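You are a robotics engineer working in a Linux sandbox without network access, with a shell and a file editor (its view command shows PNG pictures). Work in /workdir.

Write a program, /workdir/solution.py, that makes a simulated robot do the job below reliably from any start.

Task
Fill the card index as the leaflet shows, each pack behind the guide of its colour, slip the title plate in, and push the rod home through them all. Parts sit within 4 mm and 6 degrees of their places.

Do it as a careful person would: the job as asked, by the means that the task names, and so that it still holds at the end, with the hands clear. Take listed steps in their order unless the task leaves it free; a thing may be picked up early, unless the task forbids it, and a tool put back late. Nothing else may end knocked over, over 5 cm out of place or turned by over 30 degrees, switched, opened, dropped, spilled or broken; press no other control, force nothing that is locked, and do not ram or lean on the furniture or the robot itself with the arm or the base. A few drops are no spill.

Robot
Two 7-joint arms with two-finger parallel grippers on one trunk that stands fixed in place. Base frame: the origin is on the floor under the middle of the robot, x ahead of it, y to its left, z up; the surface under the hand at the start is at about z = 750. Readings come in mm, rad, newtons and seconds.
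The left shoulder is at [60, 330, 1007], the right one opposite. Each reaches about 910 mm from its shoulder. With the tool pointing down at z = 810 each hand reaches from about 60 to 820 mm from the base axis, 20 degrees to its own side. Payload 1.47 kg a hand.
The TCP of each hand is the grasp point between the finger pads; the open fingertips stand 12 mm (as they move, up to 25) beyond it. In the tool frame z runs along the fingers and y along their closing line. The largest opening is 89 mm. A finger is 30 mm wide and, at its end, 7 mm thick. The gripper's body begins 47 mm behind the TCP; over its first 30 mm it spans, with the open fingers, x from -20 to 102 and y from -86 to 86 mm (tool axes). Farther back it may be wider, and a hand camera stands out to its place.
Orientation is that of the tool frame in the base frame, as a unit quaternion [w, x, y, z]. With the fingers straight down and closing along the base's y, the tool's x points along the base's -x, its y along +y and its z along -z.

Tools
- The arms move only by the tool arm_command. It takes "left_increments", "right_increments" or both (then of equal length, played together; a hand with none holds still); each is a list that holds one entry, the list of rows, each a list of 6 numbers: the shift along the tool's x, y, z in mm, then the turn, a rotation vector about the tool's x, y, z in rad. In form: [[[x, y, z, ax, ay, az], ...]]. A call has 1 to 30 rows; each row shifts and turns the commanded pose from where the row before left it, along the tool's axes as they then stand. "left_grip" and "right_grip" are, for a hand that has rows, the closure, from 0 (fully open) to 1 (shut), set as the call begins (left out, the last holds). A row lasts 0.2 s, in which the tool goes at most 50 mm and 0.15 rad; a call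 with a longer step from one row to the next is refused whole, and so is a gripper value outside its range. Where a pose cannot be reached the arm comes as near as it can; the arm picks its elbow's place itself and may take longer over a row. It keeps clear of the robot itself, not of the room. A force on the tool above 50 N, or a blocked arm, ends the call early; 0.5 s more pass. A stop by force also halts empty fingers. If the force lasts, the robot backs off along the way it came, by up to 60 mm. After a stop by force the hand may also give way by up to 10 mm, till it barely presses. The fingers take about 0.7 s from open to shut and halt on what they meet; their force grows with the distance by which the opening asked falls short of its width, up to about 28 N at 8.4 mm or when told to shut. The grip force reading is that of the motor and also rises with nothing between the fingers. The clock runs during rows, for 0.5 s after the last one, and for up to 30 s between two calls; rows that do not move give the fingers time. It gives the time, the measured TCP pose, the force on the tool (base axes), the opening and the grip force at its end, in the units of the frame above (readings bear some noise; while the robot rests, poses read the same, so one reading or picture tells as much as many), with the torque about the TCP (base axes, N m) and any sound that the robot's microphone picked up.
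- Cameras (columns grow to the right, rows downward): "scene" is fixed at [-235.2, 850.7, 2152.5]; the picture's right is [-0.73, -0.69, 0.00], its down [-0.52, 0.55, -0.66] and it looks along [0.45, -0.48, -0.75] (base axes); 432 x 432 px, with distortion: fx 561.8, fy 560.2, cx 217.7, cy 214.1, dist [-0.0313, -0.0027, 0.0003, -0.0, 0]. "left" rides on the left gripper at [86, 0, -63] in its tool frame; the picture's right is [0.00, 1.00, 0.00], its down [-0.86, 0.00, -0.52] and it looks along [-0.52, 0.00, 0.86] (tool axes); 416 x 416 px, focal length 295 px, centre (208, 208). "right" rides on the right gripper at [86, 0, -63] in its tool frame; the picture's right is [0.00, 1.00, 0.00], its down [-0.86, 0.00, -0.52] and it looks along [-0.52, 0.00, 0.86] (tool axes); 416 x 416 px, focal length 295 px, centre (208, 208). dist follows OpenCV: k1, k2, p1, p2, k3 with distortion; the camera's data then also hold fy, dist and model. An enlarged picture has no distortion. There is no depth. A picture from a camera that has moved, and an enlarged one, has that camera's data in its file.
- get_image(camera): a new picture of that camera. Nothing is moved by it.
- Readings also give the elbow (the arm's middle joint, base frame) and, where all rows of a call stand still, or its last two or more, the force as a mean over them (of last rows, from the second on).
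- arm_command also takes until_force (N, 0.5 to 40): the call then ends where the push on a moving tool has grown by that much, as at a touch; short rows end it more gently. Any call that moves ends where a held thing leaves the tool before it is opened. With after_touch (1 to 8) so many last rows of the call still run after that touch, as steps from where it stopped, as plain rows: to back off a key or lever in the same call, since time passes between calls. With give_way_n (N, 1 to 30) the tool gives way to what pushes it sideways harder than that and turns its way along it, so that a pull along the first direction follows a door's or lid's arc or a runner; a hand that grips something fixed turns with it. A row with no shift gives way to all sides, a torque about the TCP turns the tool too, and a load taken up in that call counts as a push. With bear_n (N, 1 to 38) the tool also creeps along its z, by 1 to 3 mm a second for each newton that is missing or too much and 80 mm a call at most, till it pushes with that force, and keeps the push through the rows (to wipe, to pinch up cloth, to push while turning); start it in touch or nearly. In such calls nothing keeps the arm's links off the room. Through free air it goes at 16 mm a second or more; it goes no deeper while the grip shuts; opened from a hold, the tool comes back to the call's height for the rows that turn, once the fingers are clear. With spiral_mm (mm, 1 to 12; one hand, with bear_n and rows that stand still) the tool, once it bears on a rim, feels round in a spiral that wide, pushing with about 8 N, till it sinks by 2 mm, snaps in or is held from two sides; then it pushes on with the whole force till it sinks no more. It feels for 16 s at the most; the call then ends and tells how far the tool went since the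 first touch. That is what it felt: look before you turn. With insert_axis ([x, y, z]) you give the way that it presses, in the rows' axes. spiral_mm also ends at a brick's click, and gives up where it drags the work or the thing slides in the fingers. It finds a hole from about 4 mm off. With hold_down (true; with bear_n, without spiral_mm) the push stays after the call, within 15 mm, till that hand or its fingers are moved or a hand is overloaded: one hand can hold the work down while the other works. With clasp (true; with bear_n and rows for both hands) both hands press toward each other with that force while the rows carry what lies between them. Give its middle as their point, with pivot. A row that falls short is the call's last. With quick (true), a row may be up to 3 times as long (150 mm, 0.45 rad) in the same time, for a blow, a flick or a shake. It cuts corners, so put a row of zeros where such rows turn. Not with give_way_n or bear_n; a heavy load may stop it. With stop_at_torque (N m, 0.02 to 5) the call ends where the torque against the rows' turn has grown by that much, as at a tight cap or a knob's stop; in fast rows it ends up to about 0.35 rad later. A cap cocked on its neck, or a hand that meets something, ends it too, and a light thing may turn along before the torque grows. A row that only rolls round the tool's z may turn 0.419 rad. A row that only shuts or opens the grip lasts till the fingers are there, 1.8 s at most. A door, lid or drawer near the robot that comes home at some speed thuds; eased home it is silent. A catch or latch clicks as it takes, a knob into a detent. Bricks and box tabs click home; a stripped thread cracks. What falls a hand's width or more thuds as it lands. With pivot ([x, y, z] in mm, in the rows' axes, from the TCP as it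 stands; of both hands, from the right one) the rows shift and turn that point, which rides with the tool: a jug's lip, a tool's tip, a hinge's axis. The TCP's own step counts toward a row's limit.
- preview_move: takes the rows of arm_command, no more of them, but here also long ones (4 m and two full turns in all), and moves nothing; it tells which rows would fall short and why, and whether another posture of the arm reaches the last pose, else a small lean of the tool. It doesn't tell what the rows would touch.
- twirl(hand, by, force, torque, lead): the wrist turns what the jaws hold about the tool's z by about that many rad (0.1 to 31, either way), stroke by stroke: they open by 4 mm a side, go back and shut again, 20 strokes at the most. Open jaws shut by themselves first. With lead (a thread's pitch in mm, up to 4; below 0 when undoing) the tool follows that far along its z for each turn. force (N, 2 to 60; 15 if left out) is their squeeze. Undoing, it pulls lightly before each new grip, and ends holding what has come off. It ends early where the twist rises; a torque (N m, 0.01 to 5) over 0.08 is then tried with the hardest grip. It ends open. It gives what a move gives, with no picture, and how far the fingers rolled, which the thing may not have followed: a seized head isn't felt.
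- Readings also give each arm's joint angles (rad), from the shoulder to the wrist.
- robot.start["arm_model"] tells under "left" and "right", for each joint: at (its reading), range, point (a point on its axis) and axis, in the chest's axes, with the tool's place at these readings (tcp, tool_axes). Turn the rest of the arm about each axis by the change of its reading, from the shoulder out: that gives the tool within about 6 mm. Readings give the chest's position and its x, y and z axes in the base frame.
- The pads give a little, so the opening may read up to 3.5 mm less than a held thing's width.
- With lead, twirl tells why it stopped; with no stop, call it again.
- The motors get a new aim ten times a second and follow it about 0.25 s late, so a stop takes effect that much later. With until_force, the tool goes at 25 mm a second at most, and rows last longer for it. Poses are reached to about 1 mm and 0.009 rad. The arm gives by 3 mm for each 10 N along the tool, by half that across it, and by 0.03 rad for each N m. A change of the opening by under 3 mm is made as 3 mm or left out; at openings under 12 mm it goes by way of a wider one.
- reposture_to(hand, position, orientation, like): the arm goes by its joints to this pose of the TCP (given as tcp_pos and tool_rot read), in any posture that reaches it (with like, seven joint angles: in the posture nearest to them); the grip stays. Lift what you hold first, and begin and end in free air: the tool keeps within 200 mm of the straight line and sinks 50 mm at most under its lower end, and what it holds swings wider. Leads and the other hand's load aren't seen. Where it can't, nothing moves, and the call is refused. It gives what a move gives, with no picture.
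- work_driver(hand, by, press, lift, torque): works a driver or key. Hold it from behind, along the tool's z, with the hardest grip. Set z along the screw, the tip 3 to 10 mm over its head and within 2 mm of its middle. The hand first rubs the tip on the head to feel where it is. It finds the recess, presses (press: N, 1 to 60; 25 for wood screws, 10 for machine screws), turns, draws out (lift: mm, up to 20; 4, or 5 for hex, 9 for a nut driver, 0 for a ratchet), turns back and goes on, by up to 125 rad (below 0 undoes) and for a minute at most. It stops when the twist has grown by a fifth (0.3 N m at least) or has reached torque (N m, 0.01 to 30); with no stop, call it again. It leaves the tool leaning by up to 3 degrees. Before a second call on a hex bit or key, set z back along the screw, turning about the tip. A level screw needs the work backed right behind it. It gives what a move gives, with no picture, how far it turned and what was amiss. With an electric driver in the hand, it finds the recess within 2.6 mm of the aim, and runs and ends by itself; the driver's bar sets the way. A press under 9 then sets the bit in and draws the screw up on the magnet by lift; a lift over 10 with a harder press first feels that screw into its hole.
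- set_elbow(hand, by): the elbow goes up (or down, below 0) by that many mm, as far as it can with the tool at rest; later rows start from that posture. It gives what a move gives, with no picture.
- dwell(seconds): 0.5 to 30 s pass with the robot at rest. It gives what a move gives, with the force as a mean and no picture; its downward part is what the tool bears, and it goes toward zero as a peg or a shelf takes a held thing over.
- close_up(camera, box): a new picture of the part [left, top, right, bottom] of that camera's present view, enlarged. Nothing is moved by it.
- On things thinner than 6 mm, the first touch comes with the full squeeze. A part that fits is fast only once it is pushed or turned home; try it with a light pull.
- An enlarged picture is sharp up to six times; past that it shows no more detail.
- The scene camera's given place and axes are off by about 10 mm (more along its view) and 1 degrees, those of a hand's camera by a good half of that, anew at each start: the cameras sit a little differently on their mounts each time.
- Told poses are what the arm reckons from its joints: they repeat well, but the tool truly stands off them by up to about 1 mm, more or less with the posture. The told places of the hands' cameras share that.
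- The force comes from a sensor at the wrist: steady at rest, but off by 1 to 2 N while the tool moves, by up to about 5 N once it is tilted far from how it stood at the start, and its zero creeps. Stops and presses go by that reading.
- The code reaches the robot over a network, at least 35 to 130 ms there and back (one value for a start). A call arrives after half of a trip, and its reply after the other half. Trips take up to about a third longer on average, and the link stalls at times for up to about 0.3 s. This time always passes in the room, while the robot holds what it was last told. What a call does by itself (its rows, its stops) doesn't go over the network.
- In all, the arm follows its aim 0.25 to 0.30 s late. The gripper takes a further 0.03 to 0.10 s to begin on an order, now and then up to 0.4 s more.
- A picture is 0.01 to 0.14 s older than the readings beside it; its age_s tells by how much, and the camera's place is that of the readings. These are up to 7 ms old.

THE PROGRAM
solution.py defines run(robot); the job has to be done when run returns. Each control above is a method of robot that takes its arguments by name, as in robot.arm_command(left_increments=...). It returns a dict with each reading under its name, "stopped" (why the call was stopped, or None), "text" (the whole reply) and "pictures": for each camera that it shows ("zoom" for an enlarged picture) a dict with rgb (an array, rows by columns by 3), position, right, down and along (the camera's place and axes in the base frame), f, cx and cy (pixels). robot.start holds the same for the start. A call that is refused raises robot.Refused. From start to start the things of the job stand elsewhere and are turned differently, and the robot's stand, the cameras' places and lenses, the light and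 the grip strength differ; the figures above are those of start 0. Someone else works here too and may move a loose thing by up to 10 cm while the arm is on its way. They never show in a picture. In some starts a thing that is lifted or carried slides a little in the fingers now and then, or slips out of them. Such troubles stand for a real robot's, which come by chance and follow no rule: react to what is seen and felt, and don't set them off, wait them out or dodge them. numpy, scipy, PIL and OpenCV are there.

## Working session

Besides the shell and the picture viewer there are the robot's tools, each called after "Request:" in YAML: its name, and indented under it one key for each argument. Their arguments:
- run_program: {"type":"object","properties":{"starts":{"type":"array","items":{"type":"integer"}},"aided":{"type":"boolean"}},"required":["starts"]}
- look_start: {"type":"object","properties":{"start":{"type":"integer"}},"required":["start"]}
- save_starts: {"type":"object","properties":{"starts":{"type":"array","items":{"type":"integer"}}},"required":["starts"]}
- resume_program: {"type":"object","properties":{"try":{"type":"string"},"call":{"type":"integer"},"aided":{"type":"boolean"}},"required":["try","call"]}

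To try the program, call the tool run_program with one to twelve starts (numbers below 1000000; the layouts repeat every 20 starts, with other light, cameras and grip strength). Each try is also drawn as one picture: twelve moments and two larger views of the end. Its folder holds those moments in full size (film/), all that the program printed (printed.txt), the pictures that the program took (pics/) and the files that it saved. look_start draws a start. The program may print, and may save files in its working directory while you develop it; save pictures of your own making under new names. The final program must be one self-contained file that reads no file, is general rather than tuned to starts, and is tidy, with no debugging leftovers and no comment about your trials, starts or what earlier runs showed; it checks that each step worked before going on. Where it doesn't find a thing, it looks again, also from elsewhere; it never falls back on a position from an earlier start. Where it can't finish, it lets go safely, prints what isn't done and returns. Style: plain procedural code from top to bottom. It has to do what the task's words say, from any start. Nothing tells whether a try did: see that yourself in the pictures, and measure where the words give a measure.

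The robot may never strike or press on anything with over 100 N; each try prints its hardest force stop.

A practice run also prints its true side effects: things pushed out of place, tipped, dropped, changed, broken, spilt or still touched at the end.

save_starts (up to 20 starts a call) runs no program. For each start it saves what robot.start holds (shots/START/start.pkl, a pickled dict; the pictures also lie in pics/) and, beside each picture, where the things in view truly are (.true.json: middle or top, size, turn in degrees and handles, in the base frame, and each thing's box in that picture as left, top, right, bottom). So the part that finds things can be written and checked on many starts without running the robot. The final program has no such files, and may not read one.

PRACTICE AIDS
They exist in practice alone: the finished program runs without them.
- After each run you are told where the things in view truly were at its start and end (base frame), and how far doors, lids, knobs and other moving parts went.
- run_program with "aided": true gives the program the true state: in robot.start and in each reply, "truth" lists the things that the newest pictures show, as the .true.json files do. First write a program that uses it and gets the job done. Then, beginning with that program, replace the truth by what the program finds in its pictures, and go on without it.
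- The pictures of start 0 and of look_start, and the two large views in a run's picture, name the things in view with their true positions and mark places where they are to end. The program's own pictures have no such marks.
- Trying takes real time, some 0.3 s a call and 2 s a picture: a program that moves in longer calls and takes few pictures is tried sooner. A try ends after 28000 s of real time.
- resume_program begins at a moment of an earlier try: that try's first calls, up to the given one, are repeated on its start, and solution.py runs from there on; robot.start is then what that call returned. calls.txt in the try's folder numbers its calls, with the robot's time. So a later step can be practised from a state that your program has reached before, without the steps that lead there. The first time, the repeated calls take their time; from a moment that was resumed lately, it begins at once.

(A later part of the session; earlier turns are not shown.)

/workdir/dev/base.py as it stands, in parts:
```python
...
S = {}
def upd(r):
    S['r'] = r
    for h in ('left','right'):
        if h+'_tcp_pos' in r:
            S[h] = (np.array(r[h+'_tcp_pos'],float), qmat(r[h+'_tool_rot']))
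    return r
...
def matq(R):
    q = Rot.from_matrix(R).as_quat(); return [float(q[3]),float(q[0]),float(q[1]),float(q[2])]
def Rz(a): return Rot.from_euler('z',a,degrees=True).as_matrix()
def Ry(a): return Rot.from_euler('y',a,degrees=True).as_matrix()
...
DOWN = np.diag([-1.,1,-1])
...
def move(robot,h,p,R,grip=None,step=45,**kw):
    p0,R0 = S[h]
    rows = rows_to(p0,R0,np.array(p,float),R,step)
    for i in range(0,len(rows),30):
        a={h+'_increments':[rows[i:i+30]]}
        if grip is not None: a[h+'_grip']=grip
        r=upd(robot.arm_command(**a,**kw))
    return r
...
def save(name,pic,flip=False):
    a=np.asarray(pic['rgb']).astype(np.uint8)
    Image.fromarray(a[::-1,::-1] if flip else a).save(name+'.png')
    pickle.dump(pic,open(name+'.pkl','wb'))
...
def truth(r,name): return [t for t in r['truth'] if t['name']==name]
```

View /workdir/v/rect.png

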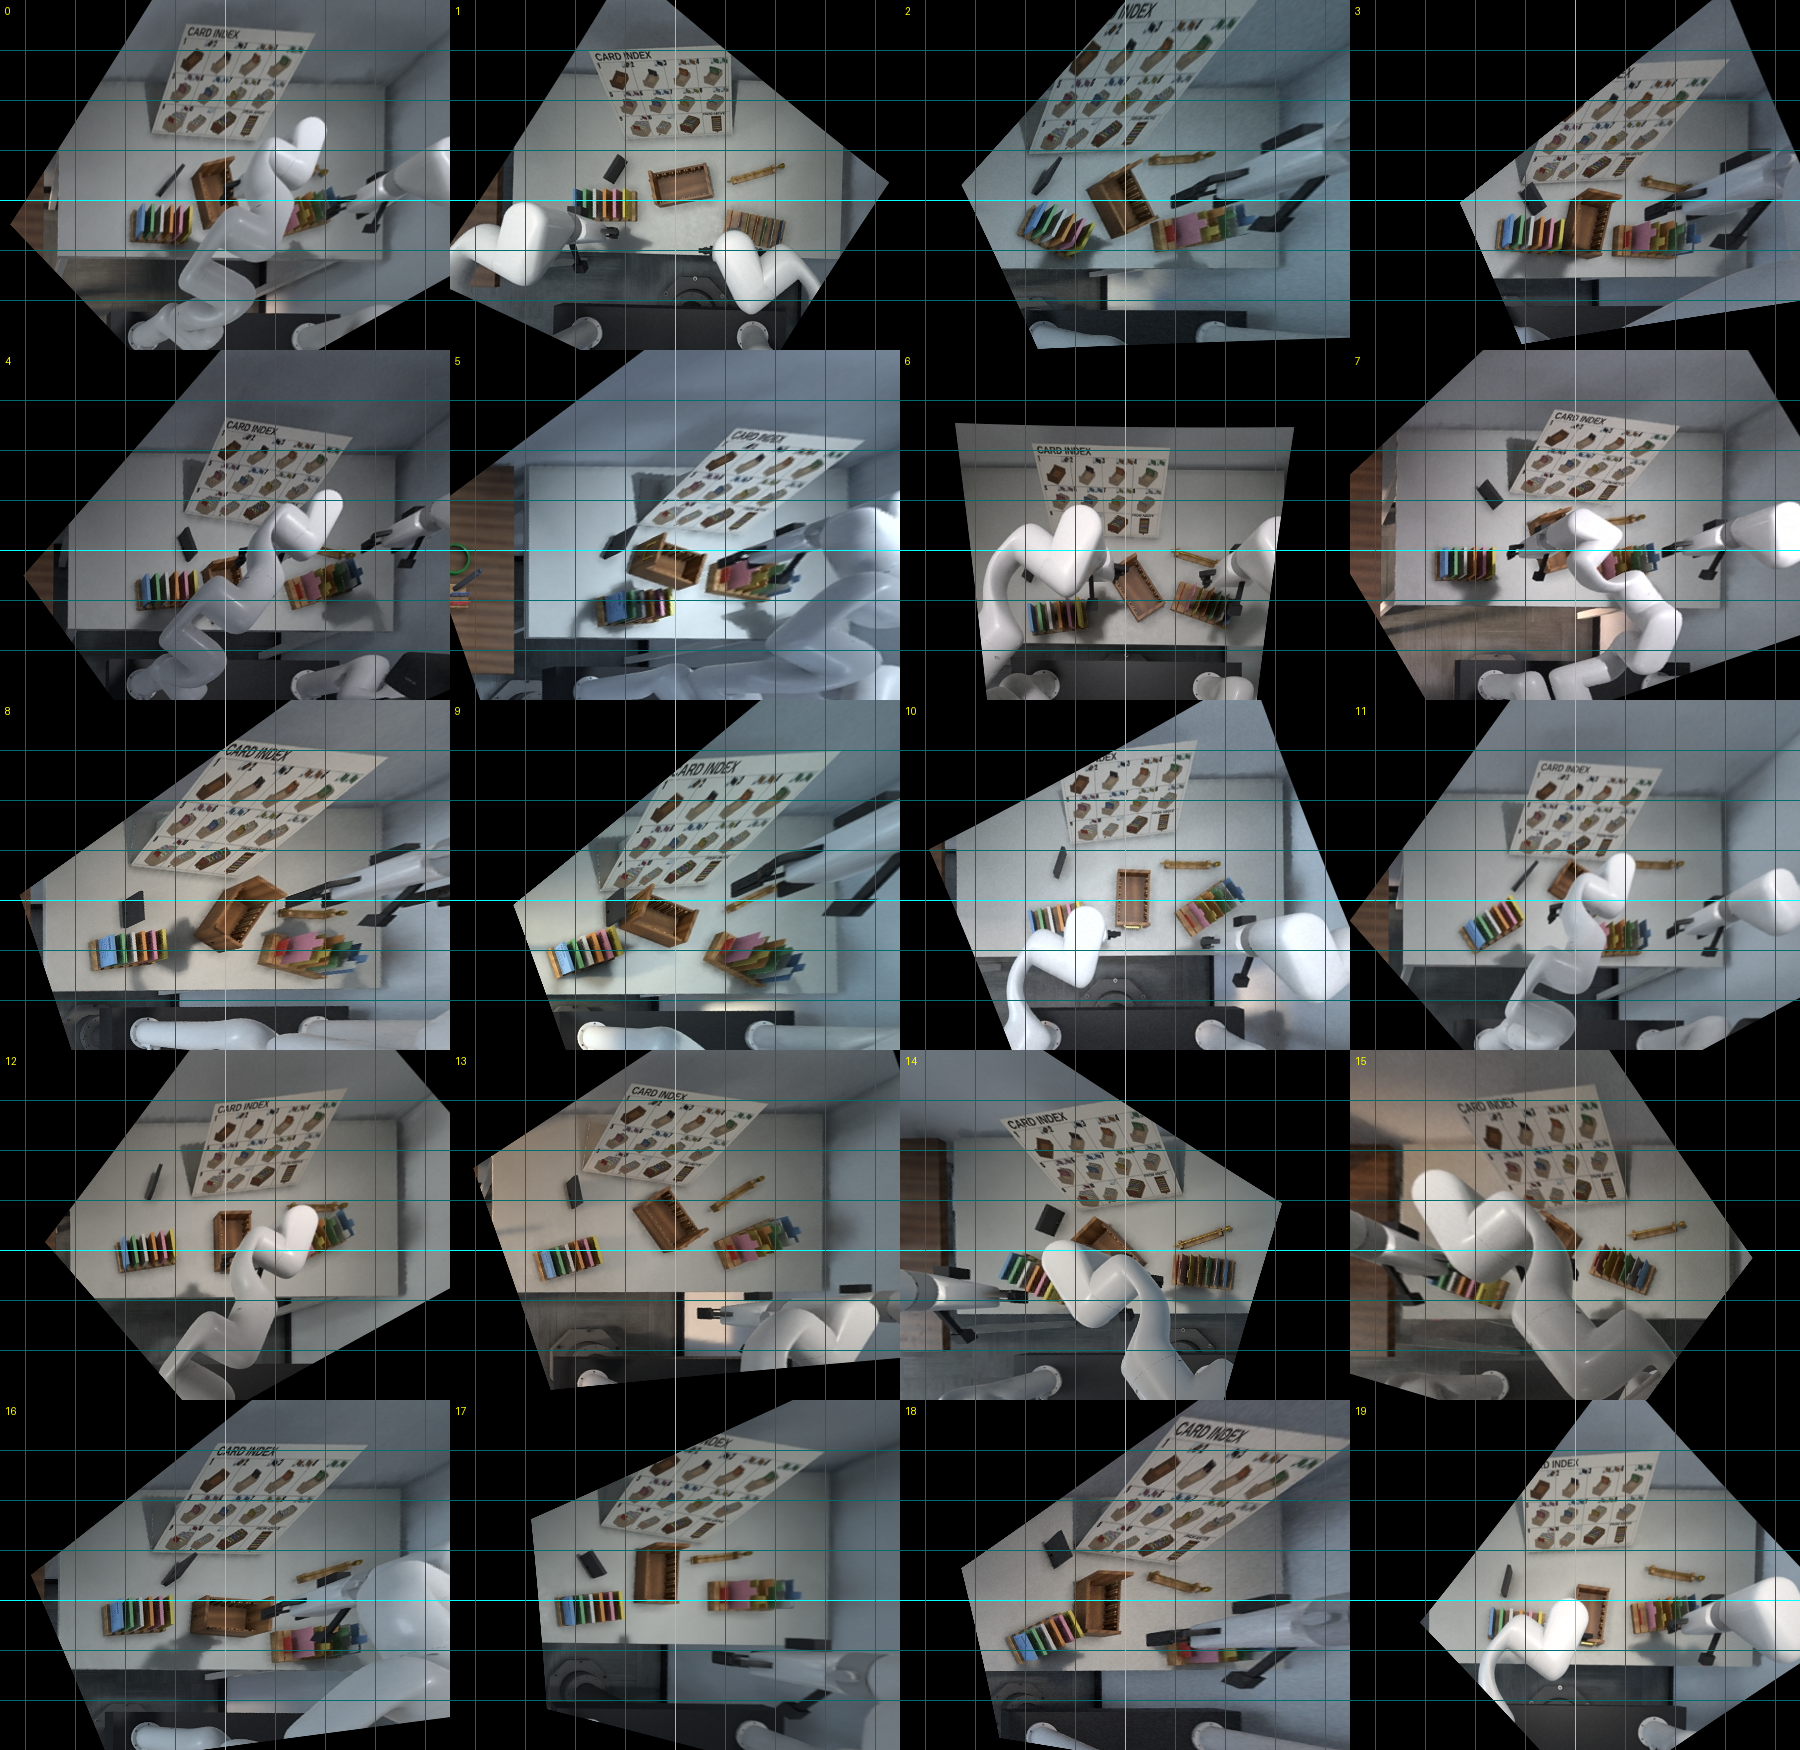

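```bash
cd /workdir && cat >> dev/base.py <<'EOF'

ARM={}
def init_arm(st):
    for h in ('left','right'):
        m=st['arm_model'][h]; C=np.array(st['chest axes']).T; c=np.array(st['chest position'])
        ARM[h]=dict(at=np.array(m['at']),rng=np.array(m['range']),pt=np.array(m['point'])@C.T+c,
                    ax=np.array([a/np.linalg.norm(a) for a in np.array(m['axis'])])@C.T,tcp=C@np.array(m['tcp'])+c,R=C@np.array(m['tool_axes']).T)
def rod_(a,t):
    K=np.array([[0,-a[2],a[1]],[a[2],0,-a[0]],[-a[1],a[0],0]]); return np.eye(3)+np.sin(t)*K+(1-np.cos(t))*K@K
def fk(h,q):
    m=ARM[h]; R=np.eye(3); t=np.zeros(3); pts=[]; axs=[]
    for i in range(7):
        pts.append(R@m['pt'][i]+t); axs.append(R@m['ax'][i])
        Q=rod_(m['ax'][i],q[i]-m['at'][i]); t=t+R@(m['pt'][i]-Q@m['pt'][i]); R=R@Q
    return R@m['tcp']+t,R@m['R'],np.array(pts),np.array(axs)
def ik(h,p,R,q0,j3=0.0):
    q=np.array(q0,float); m=ARM[h]; q[2]=j3; idx=[0,1,3,4,5,6]
    for it in range(80):
        pp,RR,pts,axs=fk(h,q)
        e=np.r_[(p-pp)/300,Rot.from_matrix(R@RR.T).as_rotvec()]
        if np.abs(e).max()<1e-4: break
        J=np.vstack([np.cross(axs,pp-pts).T/300,axs.T])[:,idx]
        d=J.T@np.linalg.solve(J@J.T+1e-3*np.eye(6),e)
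        q[idx]+=d*min(1,0.4/np.abs(d).max())
        q[6]=(q[6]+np.pi)%(2*np.pi)-np.pi
        q[:6]=np.clip(q[:6],m['rng'][:6,0],m['rng'][:6,1])
    return q,np.abs(e).max()
def tool(az,tilt=0):
    """camera heading az; tilt>0 leans the fingers toward the side the camera looks to"""
    return Rz(az)@Ry(-tilt)@DOWN
def repost(robot,h,p,R,j3=0.0):
    q,e=ik(h,np.array(p,float),R,[0.5,0,0,1.5,0,1.3,0],j3)
    r=upd(robot.reposture_to(hand=h,position=[float(x) for x in p],orientation=matq(R),like=[float(x) for x in q]))
    print('repost',h,np.round(p,1),'plan',q.round(2),round(e,4),'got',r[h+'_joint angles'],r[h+'_tcp_pos'],r['time_s'],r['stopped'])
    return r
def show(r,h,tag=''):
    print(tag,r['time_s'],r[h+'_tcp_pos'],r[h+'_tool_rot'],'F',r[h+'_ft_force'],'w',r[h+'_grip_width'],r[h+'_gripper_force'],'q',r[h+'_joint angles'],r['stopped'])
EOF
cat dev/base.py > solution.py && cat >> solution.py <<'EOF'

def run(robot):
    st=robot.start; upd(st); init_arm(st)
    t0=time.time()
    r=repost(robot,'right',[400,-330,1050],tool(180)); print(r['text'])
    r=repost(robot,'left',[400,300,1050],tool(180))
    h='left'
    def rel(d,n=1,**kw):
        R=S[h][1]; r=upd(robot.arm_command(**{h+'_increments':[[[*map(float,R.T@np.array(d)/n),0,0,0]]*n]},**kw)); show(r,h,str(d)); return r
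    rel([0,0,0],2); rel([0,0,0],5)
    for d in ([0.3,0,0],[0.3,0,0],[0.3,0,0],[-0.3,0,0],[-0.3,0,0],[0,0.3,0],[0,0.3,0],[0,-0.6,0],[0,0,-1],[0,0,1]): rel(d)
    rel([200,0,0],5); rel([0,0,0],3); rel([0,-300,0],7); rel([0,0,0],3);rel([-200,0,0],5); rel([0,0,0],3); rel([0,300,0],7); rel([0,0,0],3)
    c=truth(st,'index case')[0]; C=np.array(c['centre']); yaw=c['yaw']
    G=C+Rz(yaw)@[54.5,3,0]; G[2]=806+6
    az=(yaw+90)%180+90 if False else yaw+90
    az=az%180
    if az<90: az+=180
    R=tool(az)
    repost(robot,h,G+[0,0,130],R)
    r=rel([0,0,0],4,left_grip=0.6)
    r=rel([0,0,-130],5); 
    r=rel([0,0,0],6,left_grip=1.0); print(r['text'])
    r=rel([0,0,5],2); rel([0,0,0],3); r=rel([0,0,100],4); r=rel([0,0,0],3); print(r['text'])
    save('held',robot.get_image(camera='scene')['pictures']['scene'])
    p=S[h][0]; Rn=Rz(-60)@R
    newC=np.array([C[0]-60,C[1]+20,0]); tgt=newC+Rz(yaw-60)@[54.5,3,0]; tgt[2]=p[2]
    r=move(robot,h,tgt,Rn,step=20); show(r,h)
    r=rel([0,0,-115],6,until_force=5); print(r['text'])
    r=rel([0,0,0],4,left_grip=0.6)
    r=rel([0,0,150],4)
    print(time.time()-t0)
EOF
```

```text
(no output)
```

Request:
run_program:
  starts: [16]
  aided: true

```text
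start 16: the program ran to its end; ended at 58 s after 35 calls; force stops 1, the hardest at 50 N; side effects: none; picture: runs/007_start16/film.png
truly, at the start (base frame, mm): index case middle [522.0, 62.0, 794.0], turned -4.0 degrees; index pack middle [521.0, 416.0, 795.0], turned 4.0 degrees; tab guide middle [427.0, -314.0, 805.0], turned 4.0 degrees; index pack middle [529.0, 309.0, 795.0], turned 4.0 degrees; tab guide middle [420.0, -218.0, 805.0], turned 4.0 degrees; index pack middle [516.0, 488.0, 795.0], turned 4.0 degrees; tab guide middle [430.0, -345.0, 805.0], turned 4.0 degrees; index pack middle [526.0, 345.0, 795.0], turned 4.0 degrees; tab guide middle [418.0, -186.0, 805.0], turned 4.0 degrees; index pack middle [518.0, 452.0, 795.0], turned 4.0 degrees; tab guide middle [425.0, -282.0, 805.0], turned 4.0 degrees; index pack middle [524.0, 381.0, 795.0], turned 4.0 degrees; tab guide middle [423.0, -250.0, 805.0], turned 4.0 degrees; back stop middle [697.0, 244.0, 785.0], turned -37.0 degrees; title plate middle [416.0, -154.0, 778.0], turned 4.0 degrees; brass rod middle [703.0, -324.0, 770.0], turned 16.0 degrees
truly, at the end (base frame, mm): index case middle [563.0, 89.0, 794.0], turned -2.0 degrees; index pack middle [521.0, 416.0, 795.0], turned 4.0 degrees; tab guide middle [427.0, -314.0, 805.0], turned 4.0 degrees; index pack middle [529.0, 309.0, 795.0], turned 4.0 degrees; tab guide middle [420.0, -218.0, 805.0], turned 4.0 degrees; index pack middle [516.0, 488.0, 795.0], turned 4.0 degrees; tab guide middle [430.0, -345.0, 805.0], turned 4.0 degrees; index pack middle [526.0, 345.0, 795.0], turned 4.0 degrees; tab guide middle [418.0, -186.0, 805.0], turned 4.0 degrees; index pack middle [518.0, 452.0, 795.0],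 turned 4.0 degrees; tab guide middle [425.0, -282.0, 805.0], turned 4.0 degrees; index pack middle [524.0, 381.0, 795.0], turned 4.0 degrees; tab guide middle [423.0, -250.0, 805.0], turned 4.0 degrees; back stop middle [697.0, 244.0, 785.0], turned -37.0 degrees; title plate middle [416.0, -154.0, 778.0], turned 4.0 degrees; brass rod middle [703.0, -324.0, 770.0], turned 16.0 degrees
eft_mean force: [-0.09, -0.05, -0.51]
left_moment: [0.0, -0.03, 0.0]
left_grip_width: 0.0
left_gripper_force: 19.6
left_joint angles: [0.494, 0.414, -0.017, 1.632, 0.007, 1.096, 1.974]
left_elbow: [205.9, 252.2, 1253.9]
right_tcp_pos: [399.8, -330.1, 1050.1]
right_tool_rot: [0.0, 1.0, 0.0, 0.002]
right_ft_force: [-0.1, -0.8, -0.1]
right_mean force: [-0.11, -0.59, 0.0]
right_moment: [0.12, -0.01, 0.0]
right_grip_width: 88.9
right_gripper_force: 0.1
right_joint angles: [0.002, -0.476, -0.002, 2.255, 0.0, 1.36, 0.0]
right_elbow: [-27.9, -330.0, 1290.9]
left joints allow a turn about the tool's z of: [5.585, -1.222]
chest position: [-0.1, 0.0, 1006.9]
chest axes: [[1.0, 0.0, 0.0], [0.0, 1.0, 0.0], [0.0, 0.0, 1.0]]
stops so far: 1, the hardest at 50 N
 49.8 [489.0, 34.1, 920.2] [0.0, 0.974, 0.226, 0.002] F [0.1, -0.1, 0.2] w 0.0 20.0 q [0.463, 0.213, 0.154, 1.918, -0.042, 1.009, 1.091] None
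[0, 0, -115] 54.6 [488.4, 33.9, 826.1] [-0.001, 0.975, 0.223, 0.001] F [0.1, -0.1, 0.6] w 0.0 19.5 q [0.471, 0.354, 0.141, 2.016, -0.073, 0.775, 1.108] stopped in row 6 (left hand): the force on the tool changed by as much as was asked; the commanded pose now lies on the row's line, as far along as the tool got
time_s: 54.6
left_tcp_pos: [488.4, 33.9, 826.1]
left_tool_rot: [-0.001, 0.975, 0.223, 0.001]
left_ft_force: [0.1, -0.1, 0.6]
left_moment: [0.03, 0.03, 0.01]
left_grip_width: 0.0
left_gripper_force: 19.5
left_joint angles: [0.471, 0.354, 0.141, 2.016, -0.073, 0.775, 1.108]
left_elbow: [191.0, 254.9, 1263.9]
right_tcp_pos: [399.8, -330.1, 1050.1]
right_tool_rot: [0.0, 1.0, 0.0, 0.002]
right_ft_force: [0.2, -0.3, 0.3]
right_moment: [0.06, 0.03, 0.0]
right_grip_width: 88.9
right_gripper_force: 0.1
right_joint angles: [0.002, -0.476, -0.002, 2.255, 0.0, 1.36, 0.0]
right_elbow: [-27.9, -330.0, 1290.9]
left joints allow a turn about the tool's z of: [4.712, -2.094]
chest position: [-0.1, 0.0, 1006.9]
chest axes: [[1.0, 0.0, 0.0], [0.0, 1.0, 0.0], [0.0, 0.0, 1.0]]
stops so far: 1, the hardest at 50 N
stopped in row 6 (left hand): the force on the tool changed by as much as was asked; the commanded pose now lies on the row's line, as far along as the tool got
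[0, 0, 0] 56.4 [488.4, 33.9, 826.3] [0.0, 0.975, 0.223, 0.001] F [-1.1, -0.1, 2.6] w 36.1 0.1 q [0.471, 0.354, 0.141, 2.018, -0.073, 0.775, 1.107] None
[0, 0, 150] 57.9 [488.2, 33.9, 975.8] [0.0, 0.975, 0.223, 0.001] F [0.0, 0.2, -0.4] w 36.1 0.2 q [0.459, 0.164, 0.157, 1.817, -0.03, 1.161, 1.079] None
34.590161085128784
```

```bash
cd /workdir && grep -v -E '^(left_|right_|chest|time_s|left joints|right joints)' runs/007_start16/printed.txt | cut -c1-260 | head -42
```

```text
repost right [ 400 -330 1050] plan [-0.   -0.47  0.    2.25  0.    1.36  0.  ] 0.0001 got [0.0, -0.476, 0.0, 2.255, 0.0, 1.36, 0.0] [399.8, -330.1, 1050.2] 3.5 None
repost left [ 400  300 1050] plan [ 0.09 -0.47  0.    2.25  0.    1.36  0.09] 0.0 got [0.099, -0.469, -0.012, 2.25, -0.002, 1.363, 0.086] [399.9, 300.0, 1049.8] 7.4 None
[0, 0, 0] 8.5 [400.1, 299.9, 1049.8] [0.002, 1.0, -0.003, -0.001] F [0.2, -0.1, -0.4] w 88.9 0.2 q [0.101, -0.468, -0.012, 2.248, -0.002, 1.363, 0.086] None
[0, 0, 0] 10.2 [400.1, 299.9, 1049.9] [0.002, 1.0, -0.003, -0.001] F [0.2, 0.0, -0.2] w 88.9 0.1 q [0.101, -0.468, -0.012, 2.248, -0.002, 1.363, 0.086] None
[0.3, 0, 0] 11.0 [400.1, 299.9, 1049.8] [0.002, 1.0, -0.003, -0.001] F [0.0, 0.1, -0.3] w 88.9 0.1 q [0.101, -0.468, -0.012, 2.248, -0.002, 1.363, 0.086] None
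[0.3, 0, 0] 11.9 [401.0, 300.3, 1050.1] [0.002, 1.0, -0.003, -0.001] F [0.0, 0.5, -0.4] w 88.9 0.1 q [0.099, -0.464, -0.012, 2.246, -0.002, 1.363, 0.084] None
[0.3, 0, 0] 12.8 [400.9, 300.3, 1050.0] [0.002, 1.0, -0.003, -0.001] F [0.3, 0.2, -0.1] w 88.9 0.0 q [0.099, -0.466, -0.012, 2.246, -0.002, 1.363, 0.084] None
[-0.3, 0, 0] 13.7 [400.9, 300.3, 1050.1] [0.002, 1.0, -0.003, -0.001] F [0.2, 0.3, -0.3] w 88.9 0.1 q [0.099, -0.466, -0.012, 2.246, -0.002, 1.363, 0.084] None
[-0.3, 0, 0] 14.6 [400.9, 300.3, 1050.1] [0.002, 1.0, -0.003, -0.001] F [0.2, 0.2, 0.0] w 88.9 0.0 q [0.099, -0.466, -0.012, 2.246, -0.002, 1.363, 0.084] None
[0, 0.3, 0] 15.4 [400.9, 300.3, 1050.1] [0.002, 1.0, -0.003, -0.001] F [0.1, 0.4, 0.0] w 88.9 0.1 q [0.099, -0.466, -0.012, 2.246, -0.002, 1.363, 0.084] None
[0, 0.3, 0] 16.3 [400.9, 300.3, 1050.1] [0.002, 1.0, -0.003, -0.001] F [0.1, 0.1, 0.0] w 88.9 0.0 q [0.099, -0.466, -0.012, 2.246, -0.002, 1.363, 0.084] None
[0, -0.6, 0] 17.2 [400.9, 300.3, 1050.0] [0.002, 1.0, -0.003, -0.001] F [-0.2, 0.2, 0.0] w 88.9 0.1 q [0.099, -0.466, -0.012, 2.246, -0.002, 1.363, 0.084] None
[0, 0, -1] 18.1 [400.6, 300.2, 1048.6] [0.002, 1.0, -0.003, -0.001] F [-0.1, -0.1, -0.3] w 88.9 0.1 q [0.099, -0.466, -0.012, 2.25, -0.002, 1.36, 0.084] None
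[0, 0, 1] 18.9 [400.5, 300.1, 1049.5] [0.002, 1.0, -0.003, -0.001] F [0.0, 0.1, -0.1] w 88.9 0.0 q [0.099, -0.466, -0.012, 2.246, -0.002, 1.363, 0.084] None
[200, 0, 0] 21.4 [599.4, 300.5, 1051.0] [0.0, 1.0, 0.002, 0.001] F [-0.3, 0.2, 0.1] w 88.9 0.1 q [0.082, 0.213, -0.031, 1.536, 0.007, 1.391, 0.052] None
[0, 0, 0] 23.4 [600.5, 301.2, 1050.9] [0.0, 1.0, 0.002, 0.0] F [-0.4, -0.3, -0.2] w 88.9 0.0 q [0.08, 0.216, -0.033, 1.531, 0.007, 1.393, 0.051] None
[0, -300, 0] 25.5 [598.8, 0.7, 1050.4] [-0.001, 1.0, 0.003, 0.001] F [-0.2, 0.2, 0.2] w 88.9 0.1 q [0.482, 0.63, 0.126, 0.923, -0.077, 1.592, 0.588] None
[0, 0, 0] 26.8 [598.6, 0.8, 1050.4] [0.0, 1.0, 0.002, 0.0] F [0.1, 0.4, -0.1] w 88.9 0.3 q [0.48, 0.628, 0.127, 0.929, -0.075, 1.59, 0.585] None
[-200, 0, 0] 28.5 [398.7, 2.4, 1048.9] [-0.001, 1.0, 0.003, 0.001] F [0.1, 0.4, -0.6] w 88.9 0.0 q [0.552, -0.03, 0.215, 1.838, 0.003, 1.332, 0.77] None
[0, 0, 0] 29.8 [398.7, 2.2, 1050.3] [0.0, 1.0, 0.002, 0.0] F [0.2, 0.2, 0.2] w 88.9 0.0 q [0.552, -0.028, 0.215, 1.833, 0.005, 1.337, 0.768] None
[0, 300, 0] 31.8 [399.3, 302.4, 1050.7] [0.002, 1.0, 0.002, 0.0] F [0.0, -0.6, 0.6] w 88.9 0.1 q [0.29, -0.482, -0.168, 2.25, -0.075, 1.367, 0.159] None
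[0, 0, 0] 33.1 [400.5, 301.8, 1050.2] [0.0, 1.0, 0.002, 0.0] F [-0.1, -0.1, -0.2] w 88.9 0.1 q [0.291, -0.476, -0.166, 2.246, -0.077, 1.365, 0.162] None
repost left [576.6  61.2 942. ] plan [ 0.48  0.4   0.    1.59 -0.    1.15  1.98] 0.0 got [0.515, 0.398, -0.04, 1.592, 0.016, 1.148, 1.97] [576.8, 60.7, 941.6] 36.0 None
[0, 0, 0] 37.9 [576.2, 61.4, 941.8] [0.002, 0.732, 0.681, 0.0] F [-0.3, -0.1, 0.3] w 36.1 0.1 q [0.513, 0.393, -0.04, 1.599, 0.016, 1.147, 1.969] None
[0, 0, -130] 39.9 [576.4, 62.0, 814.8] [-0.001, 0.732, 0.681, 0.001] F [-0.3, 0.1, 0.6] w 36.1 0.0 q [0.49, 0.548, -0.012, 1.744, 0.007, 0.85, 1.974] stopped in row 5 (left hand): the force on the tool passed its limit at 50 N (the readings are from after the 
[0, 0, 0] 42.1 [576.5, 61.9, 815.0] [-0.001, 0.732, 0.681, 0.001] F [-0.3, 0.2, 0.1] w 0.0 19.9 q [0.49, 0.548, -0.012, 1.744, 0.007, 0.85, 1.974] None
stops so far: 1, the hardest at 50 N
[0, 0, 5] 43.2 [576.0, 61.7, 819.4] [-0.001, 0.732, 0.681, 0.001] F [0.0, 0.5, 0.0] w 0.0 20.2 q [0.49, 0.539, -0.012, 1.742, 0.007, 0.86, 1.974] None
[0, 0, 0] 44.5 [576.0, 61.7, 819.3] [-0.001, 0.732, 0.681, 0.001] F [-0.3, 0.6, -0.1] w 0.0 20.6 q [0.49, 0.539, -0.012, 1.742, 0.007, 0.86, 1.974] None
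[0, 0, 100] 46.0 [576.2, 62.5, 919.7] [-0.001, 0.732, 0.681, 0.001] F [-0.3, 0.0, -0.6] w 0.0 19.9 q [0.494, 0.412, -0.017, 1.634, 0.007, 1.096, 1.974] None
[0, 0, 0] 47.2 [576.4, 62.3, 919.8] [0.0, 0.732, 0.681, 0.0] F [-0.2, 0.0, -0.6] w 0.0 19.6 q [0.494, 0.414, -0.017, 1.632, 0.007, 1.096, 1.974] None
stops so far: 1, the hardest at 50 N
 49.8 [489.0, 34.1, 920.2] [0.0, 0.974, 0.226, 0.002] F [0.1, -0.1, 0.2] w 0.0 20.0 q [0.463, 0.213, 0.154, 1.918, -0.042, 1.009, 1.091] None
[0, 0, -115] 54.6 [488.4, 33.9, 826.1] [-0.001, 0.975, 0.223, 0.001] F [0.1, -0.1, 0.6] w 0.0 19.5 q [0.471, 0.354, 0.141, 2.016, -0.073, 0.775, 1.108] stopped in row 6 (left hand): the force on the tool changed by as much as was asked; the commanded pose now 
stops so far: 1, the hardest at 50 N
stopped in row 6 (left hand): the force on the tool changed by as much as was asked; the commanded pose now lies on the row's line, as far along as the tool got
[0, 0, 0] 56.4 [488.4, 33.9, 826.3] [0.0, 0.975, 0.223, 0.001] F [-1.1, -0.1, 2.6] w 36.1 0.1 q [0.471, 0.354, 0.141, 2.018, -0.073, 0.775, 1.107] None
[0, 0, 150] 57.9 [488.2, 33.9, 975.8] [0.0, 0.975, 0.223, 0.001] F [0.0, 0.2, -0.4] w 36.1 0.2 q [0.459, 0.164, 0.157, 1.817, -0.03, 1.161, 1.079] None
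34.590161085128784
```

View /workdir/runs/007_start16/film.png

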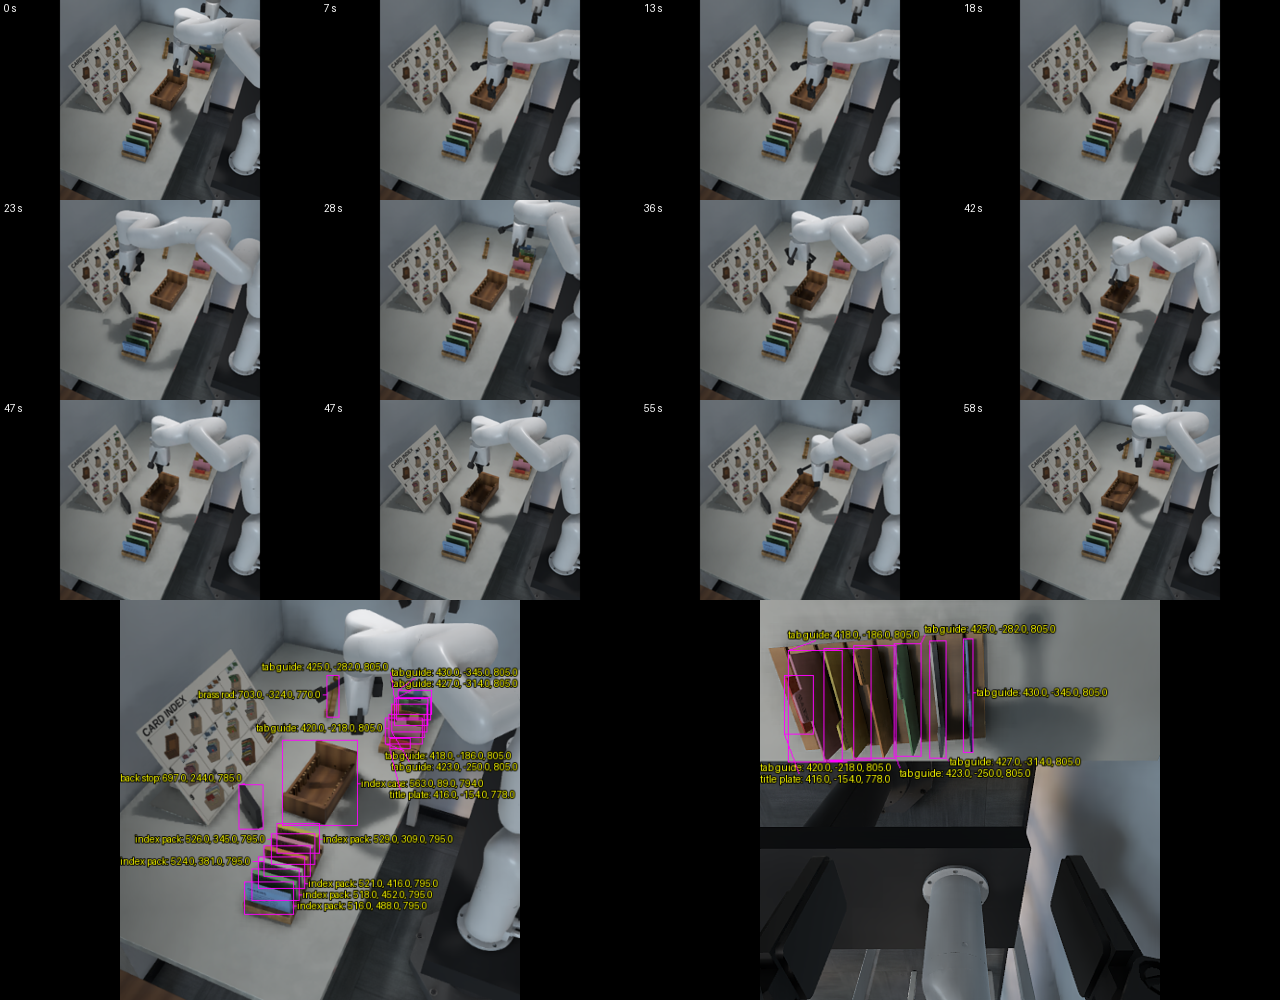

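```bash
cd /workdir && grep -n "passed its limit" runs/007_start16/printed.txt | cut -c150-600; ls runs/007_start16/film; python3 -c "
from PIL import Image
import glob
fs=sorted(glob.glob('runs/007_start16/film/*'))
M=Image.new('RGB',(1600,1000))
for i,k in enumerate([0,5,6,7,8,10]):
    im=Image.open(fs[k]); w=im.size[0]/432
    M.paste(im.crop([int(a*w) for a in (150,80,342,260)]).resize((533,500),Image.LANCZOS),((i%3)*533,(i//3)*500))
print(im.size)
M.save('v/a.png')"
```

```text
74] stopped in row 5 (left hand): the force on the tool passed its limit at 50 N (the readings are from after the stop); the commanded pose is now the measured one
00_0s.png
01_7s.png
02_13s.png
03_18s.png
04_23s.png
05_28s.png
06_36s.png
07_42s.png
08_47s.png
09_47s.png
10_55s.png
11_58s.png
(640, 400)
```

View /workdir/v/a.png

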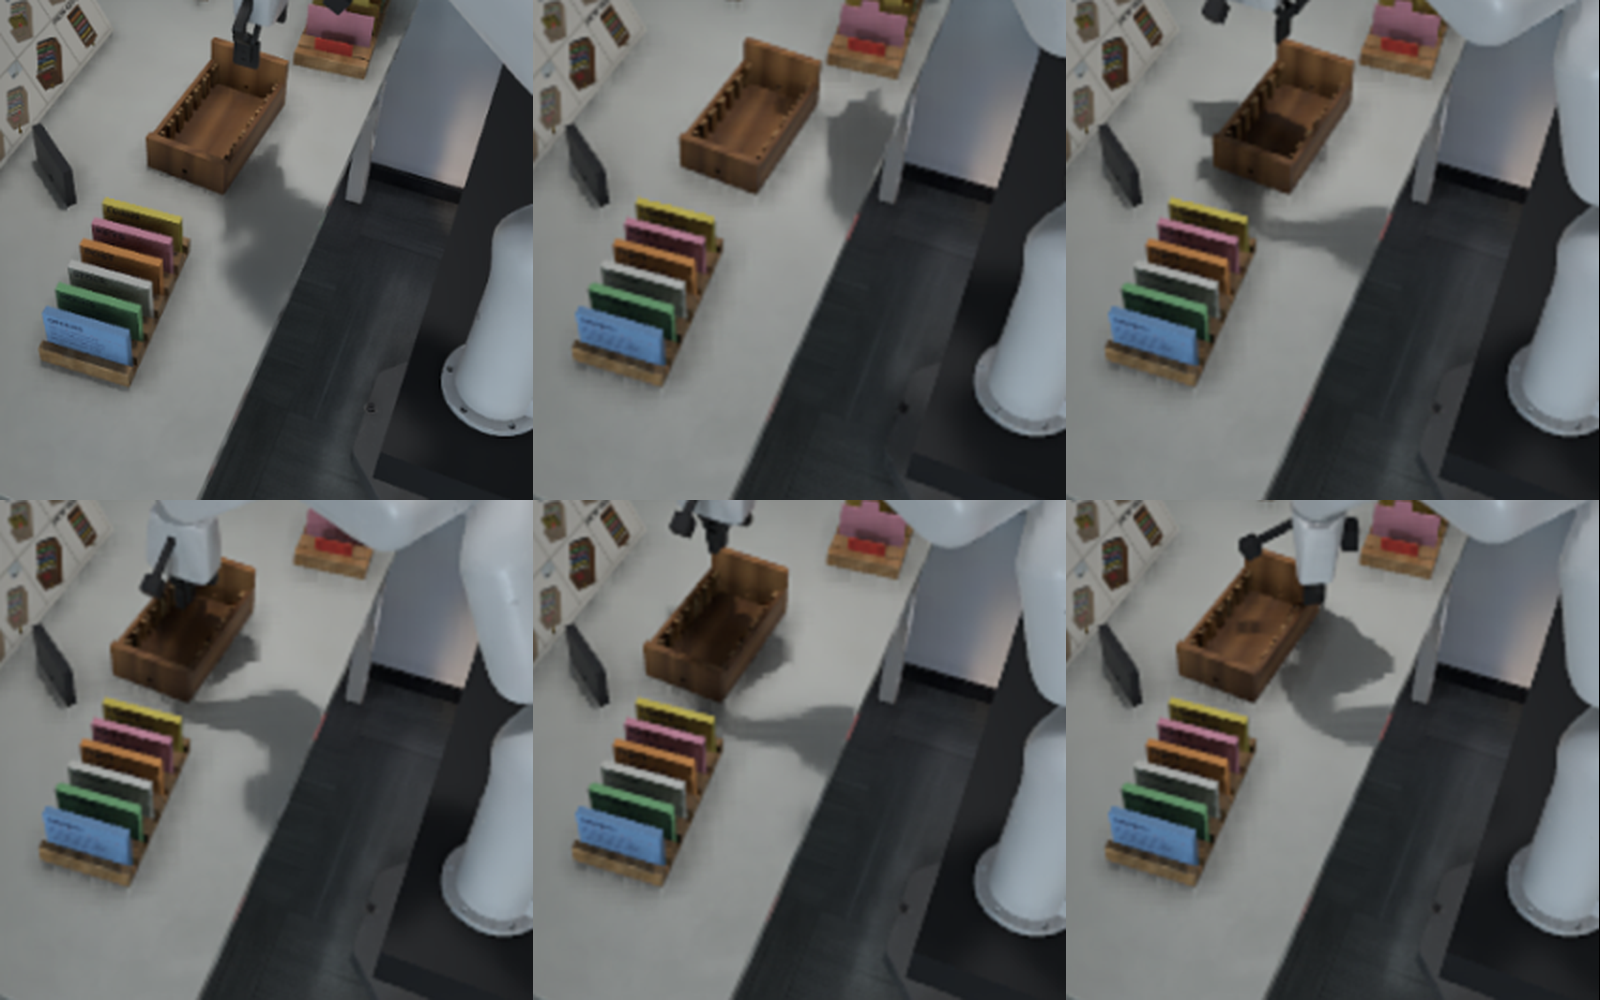

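```bash
cd /workdir && cat dev/base.py > solution.py && cat >> solution.py <<'EOF'

def run(robot):
    st=robot.start; upd(st); init_arm(st)
    r=repost(robot,'right',[400,-330,1050],tool(180))
    h='left'
    def rel(d,n=1,**kw):
        R=S[h][1]; r=upd(robot.arm_command(**{h+'_increments':[[[*map(float,R.T@np.array(d)/n),0,0,0]]*n]},**kw)); 
        c=truth(r,'index case')[0]
        print(d,r['time_s'],r[h+'_tcp_pos'],r[h+'_ft_force'],r[h+'_moment'],r[h+'_grip_width'],c['centre'],c['yaw'],c['tilt'],(r['stopped'] or '')[:60]); return r
    def target(r):
        c=truth(r,'index case')[0]; C=np.array(c['centre']); yaw=c['yaw']
        G=C+Rz(yaw)@[54.5,3,0]; G[2]=806+6
        az=(yaw+90)%180
        if az<90: az+=180
        return G,tool(az),C,yaw
    G,R,C,yaw=target(st)
    repost(robot,h,G+[0,0,130],R)
    r=rel([0,0,0],4,left_grip=0.6)
    for i in range(9): r=rel([0,0,-10],1)
    r=rel([0,0,0],10)
    G,R,C,yaw=target(r)
    move(robot,h,G+[0,0,40],R)
    r=rel([0,0,-40],4,until_force=8)
    r=rel([0,0,0],6,left_grip=1.0)
    r=rel([0,0,5],2); rel([0,0,0],3); r=rel([0,0,100],4); r=rel([0,0,0],3)
    p=S[h][0]; Rn=Rz(-86)@R
    newC=np.array([C[0]-60,40,0]); tgt=newC+Rz(yaw-86)@[54.5,3,0]; tgt[2]=p[2]
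    r=move(robot,h,tgt,Rn,step=20)
    r=rel([0,0,-115],6,until_force=5)
    r=rel([0,0,0],4,left_grip=0.6)
    r=rel([0,0,150],4)
EOF
```

```text
(no output)
```

Request:
run_program:
  starts: [16]
  aided: true

```text
start 16: the program ran to its end; ended at 44 s after 24 calls; force stops 0; side effects: none; picture: runs/008_start16/film.png
truly, at the start (base frame, mm): index case middle [522.0, 62.0, 794.0], turned -4.0 degrees; index pack middle [521.0, 416.0, 795.0], turned 4.0 degrees; tab guide middle [427.0, -314.0, 805.0], turned 4.0 degrees; index pack middle [529.0, 309.0, 795.0], turned 4.0 degrees; tab guide middle [420.0, -218.0, 805.0], turned 4.0 degrees; index pack middle [516.0, 488.0, 795.0], turned 4.0 degrees; tab guide middle [430.0, -345.0, 805.0], turned 4.0 degrees; index pack middle [526.0, 345.0, 795.0], turned 4.0 degrees; tab guide middle [418.0, -186.0, 805.0], turned 4.0 degrees; index pack middle [518.0, 452.0, 795.0], turned 4.0 degrees; tab guide middle [425.0, -282.0, 805.0], turned 4.0 degrees; index pack middle [524.0, 381.0, 795.0], turned 4.0 degrees; tab guide middle [423.0, -250.0, 805.0], turned 4.0 degrees; back stop middle [697.0, 244.0, 785.0], turned -37.0 degrees; title plate middle [416.0, -154.0, 778.0], turned 4.0 degrees; brass rod middle [703.0, -324.0, 770.0], turned 16.0 degrees
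truly, at the end (base frame, mm): index case middle [461.0, 40.0, 794.0], turned -90.0 degrees; index pack middle [521.0, 416.0, 795.0], turned 4.0 degrees; tab guide middle [427.0, -314.0, 805.0], turned 4.0 degrees; index pack middle [529.0, 309.0, 795.0], turned 4.0 degrees; tab guide middle [420.0, -218.0, 805.0], turned 4.0 degrees; index pack middle [516.0, 488.0, 795.0], turned 4.0 degrees; tab guide middle [430.0, -345.0, 805.0], turned 4.0 degrees; index pack middle [526.0, 345.0, 795.0], turned 4.0 degrees; tab guide middle [418.0, -186.0, 805.0], turned 4.0 degrees; index pack middle [518.0, 452.0, 795.0], turned 4.0 degrees; tab guide middle [425.0, -282.0, 805.0], turned 4.0 degrees; index pack middle [524.0, 381.0, 795.0], turned 4.0 degrees; tab guide middle [423.0, -250.0, 805.0], turned 4.0 degrees; back stop middle [697.0, 244.0, 785.0], turned -37.0 degrees; title plate middle [416.0, -154.0, 778.0], turned 4.0 degrees; brass rod middle [703.0, -324.0, 770.0], turned 16.0 degrees
0.  ] 0.0001 got [0.0, -0.476, 0.0, 2.255, 0.0, 1.36, 0.0] [399.8, -330.1, 1050.2] 3.5 None
repost left [576.6  61.2 942. ] plan [ 0.48  0.4   0.    1.59 -0.    1.15  1.98] 0.0 got [0.503, 0.4, -0.026, 1.59, 0.007, 1.154, 1.977] [576.7, 61.2, 941.5] 9.5 None
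[0, 0, 0] 11.4 [576.8, 61.3, 941.7] [-0.3, 0.0, 0.2] [-0.01, -0.05, 0.02] 36.1 [522.0, 62.0, 794.0] -4.0 0 
[0, 0, -10] 12.3 [577.0, 61.1, 933.0] [0.4, 0.4, 0.2] [-0.06, 0.07, 0.01] 36.1 [522.0, 62.0, 794.0] -4.0 0 
[0, 0, -10] 13.1 [576.5, 61.4, 921.4] [-0.3, 0.2, 0.3] [-0.03, -0.04, 0.01] 36.1 [522.0, 62.0, 794.0] -4.0 0 
[0, 0, -10] 14.0 [576.0, 60.7, 912.1] [-0.4, -0.3, 0.0] [0.03, -0.04, 0.02] 36.1 [522.0, 62.0, 794.0] -4.0 0 
[0, 0, -10] 14.9 [576.5, 60.5, 902.1] [-0.5, -0.5, 0.0] [0.04, -0.06, 0.01] 36.1 [522.0, 62.0, 794.0] -4.0 0 
[0, 0, -10] 15.8 [576.9, 61.0, 892.8] [-0.4, 0.2, 0.5] [-0.04, -0.05, 0.01] 36.1 [522.0, 62.0, 794.0] -4.0 0 
[0, 0, -10] 16.6 [576.9, 61.1, 882.3] [0.0, 0.1, 0.2] [-0.03, 0.01, 0.01] 36.1 [522.0, 62.0, 794.0] -4.0 0 
[0, 0, -10] 17.5 [576.1, 60.3, 871.9] [-0.3, -0.1, 0.2] [0.02, -0.04, 0.02] 36.1 [522.0, 62.0, 794.0] -4.0 0 
[0, 0, -10] 18.4 [576.6, 61.2, 862.4] [-0.1, 0.1, 0.1] [-0.01, 0.0, 0.0] 36.1 [522.0, 62.0, 794.0] -4.0 0 
[0, 0, -10] 19.3 [577.0, 61.1, 852.0] [-0.3, 0.0, 0.0] [-0.01, -0.04, 0.02] 36.1 [522.0, 62.0, 794.0] -4.0 0 
[0, 0, 0] 21.9 [577.1, 61.0, 852.1] [-0.4, 0.0, 0.1] [-0.01, -0.05, 0.02] 36.1 [522.0, 62.0, 794.0] -4.0 0 
[0, 0, -40] 25.1 [576.0, 61.3, 812.0] [0.0, -0.2, -0.1] [0.04, 0.0, 0.02] 36.1 [522.0, 62.0, 794.0] -4.0 0 
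[0, 0, 0] 27.4 [575.7, 61.5, 811.7] [-0.6, 0.3, 1.0] [-0.09, 0.09, -0.17] 13.6 [522.0, 62.0, 794.0] -4.0 0 
[0, 0, 5] 28.4 [576.2, 61.3, 815.2] [0.2, 0.3, -4.3] [-0.01, -0.19, 0.0] 13.6 [522.0, 61.0, 796.0] -4.0 1 
[0, 0, 0] 29.7 [576.5, 61.3, 815.7] [-0.1, 0.3, -4.4] [-0.01, -0.24, 0.01] 13.6 [522.0, 61.0, 796.0] -4.0 2 
[0, 0, 100] 31.2 [576.3, 61.5, 915.4] [0.1, -0.3, -5.1] [0.09, -0.2, 0.0] 13.6 [522.0, 62.0, 896.0] -4.0 2 
[0, 0, 0] 32.5 [576.8, 61.1, 917.0] [-0.1, -0.2, -4.1] [0.05, -0.24, 0.01] 13.6 [523.0, 61.0, 897.0] -4.0 2 
[0, 0, -115] 40.7 [465.0, -15.0, 811.9] [0.3, 0.0, -2.5] [-0.04, 0.03, -0.02] 13.6 [461.0, 40.0, 794.0] -90.0 0 stopped in row 6 (left hand): the force on the tool changed 
[0, 0, 0] 42.4 [464.8, -14.9, 811.9] [0.1, 0.4, -0.1] [-0.06, 0.01, 0.01] 35.2 [461.0, 40.0, 794.0] -90.0 0 
[0, 0, 150] 43.8 [464.4, -13.9, 961.4] [0.3, 0.6, -0.3] [-0.08, 0.06, 0.01] 35.2 [461.0, 40.0, 794.0] -90.0 0
```

```bash
cd /workdir && sed -n 22,28p runs/007_start16/calls.txt; cat dev/base.py > solution.py && cat >> solution.py <<'EOF'

def run(robot):
    st=robot.start; upd(st)
    h='left'
    def rel(d,n=1,**kw):
        R=S[h][1]; r=upd(robot.arm_command(**{h+'_increments':[[[*map(float,R.T@np.array(d)/n),0,0,0]]*n]},**kw)); 
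        c=truth(r,'index case')[0]
        print(d,r['time_s'],r[h+'_tcp_pos'],r[h+'_ft_force'],r[h+'_moment'],r[h+'_grip_width'],c['centre'],c['yaw'],c['tilt'],(r['stopped'] or '')[:60]); return r
    print(truth(st,'index case'))
    r=rel([0,0,-26],1)
    r=rel([0,0,-26],1)
    r=rel([0,0,-26],1)
    r=rel([0,0,-26],1)
    r=rel([0,0,-26],1)
    r=rel([0,0,0],5)
EOF
```

```text
22 33.1 s arm_command
23 36.0 s reposture_to
24 37.9 s arm_command
25 39.9 s arm_command
26 42.1 s arm_command
27 43.2 s arm_command
28 44.5 s arm_command
```

Request:
resume_program:
  try: "007_start16"
  call: 24
  aided: true

```text
start 16: the program ran to its end; ended at 44 s after 6 calls; force stops 1, the hardest at 50 N; side effects: none; picture: runs/009_start16/film.png
truly, at the start (base frame, mm): index case middle [522.0, 62.0, 794.0], turned -4.0 degrees; index pack middle [521.0, 416.0, 795.0], turned 4.0 degrees; tab guide middle [427.0, -314.0, 805.0], turned 4.0 degrees; index pack middle [529.0, 309.0, 795.0], turned 4.0 degrees; tab guide middle [420.0, -218.0, 805.0], turned 4.0 degrees; index pack middle [516.0, 488.0, 795.0], turned 4.0 degrees; tab guide middle [430.0, -345.0, 805.0], turned 4.0 degrees; index pack middle [526.0, 345.0, 795.0], turned 4.0 degrees; tab guide middle [418.0, -186.0, 805.0], turned 4.0 degrees; index pack middle [518.0, 452.0, 795.0], turned 4.0 degrees; tab guide middle [425.0, -282.0, 805.0], turned 4.0 degrees; index pack middle [524.0, 381.0, 795.0], turned 4.0 degrees; tab guide middle [423.0, -250.0, 805.0], turned 4.0 degrees; back stop middle [697.0, 244.0, 785.0], turned -37.0 degrees; title plate middle [416.0, -154.0, 778.0], turned 4.0 degrees; brass rod middle [703.0, -324.0, 770.0], turned 16.0 degrees
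truly, at the end (base frame, mm): index case middle [560.0, 96.0, 794.0], turned -4.0 degrees; index pack middle [521.0, 416.0, 795.0], turned 4.0 degrees; tab guide middle [427.0, -314.0, 805.0], turned 4.0 degrees; index pack middle [529.0, 309.0, 795.0], turned 4.0 degrees; tab guide middle [420.0, -218.0, 805.0], turned 4.0 degrees; index pack middle [516.0, 488.0, 795.0], turned 4.0 degrees; tab guide middle [430.0, -345.0, 805.0], turned 4.0 degrees; index pack middle [526.0, 345.0, 795.0], turned 4.0 degrees; tab guide middle [418.0, -186.0, 805.0], turned 4.0 degrees; index pack middle [518.0, 452.0, 795.0], turned 4.0 degrees; tab guide middle [425.0, -282.0, 805.0], turned 4.0 degrees; index pack middle [524.0, 381.0, 795.0], turned 4.0 degrees; tab guide middle [423.0, -250.0, 805.0], turned 4.0 degrees; back stop middle [697.0, 244.0, 785.0], turned -37.0 degrees; title plate middle [416.0, -154.0, 778.0], turned 4.0 degrees; leaflet middle [874.0, 115.0, 883.0], turned -91.0 degrees
[{'name': 'index case', 'centre': [522.0, 62.0, 794.0], 'size': [123.0, 220.0, 88.0], 'yaw': -4.0, 'tilt': 0, 'foot_top_z': [750.0, 838.0]}]
[0, 0, -26] 38.8 [576.4, 61.1, 917.2] [0.3, 0.0, 0.5] [-0.02, 0.05, 0.0] 36.1 [522.0, 62.0, 794.0] -4.0 0 
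[0, 0, -26] 39.8 [576.5, 61.5, 890.0] [-0.2, -0.1, -0.5] [0.02, -0.02, 0.0] 36.1 [560.0, 96.0, 794.0] -4.0 0 
[0, 0, -26] 40.7 [575.8, 61.2, 864.5] [-0.2, -0.1, -0.1] [0.01, -0.01, 0.01] 36.1 [560.0, 96.0, 794.0] -4.0 0 
[0, 0, -26] 41.6 [576.9, 60.8, 838.7] [-0.1, 0.1, -0.1] [-0.02, 0.0, 0.02] 36.1 [560.0, 96.0, 794.0] -4.0 0 
[0, 0, -26] 42.7 [575.2, 62.0, 814.9] [0.4, -0.5, 0.3] [0.09, 0.08, 0.02] 36.1 [560.0, 96.0, 794.0] -4.0 0 stopped in row 1 (left hand): the force on the tool passed i
[0, 0, 0] 44.4 [576.3, 62.5, 815.2] [-0.1, 0.2, 0.0] [-0.03, 0.0, 0.01] 36.1 [560.0, 96.0, 794.0] -4.0 0
```

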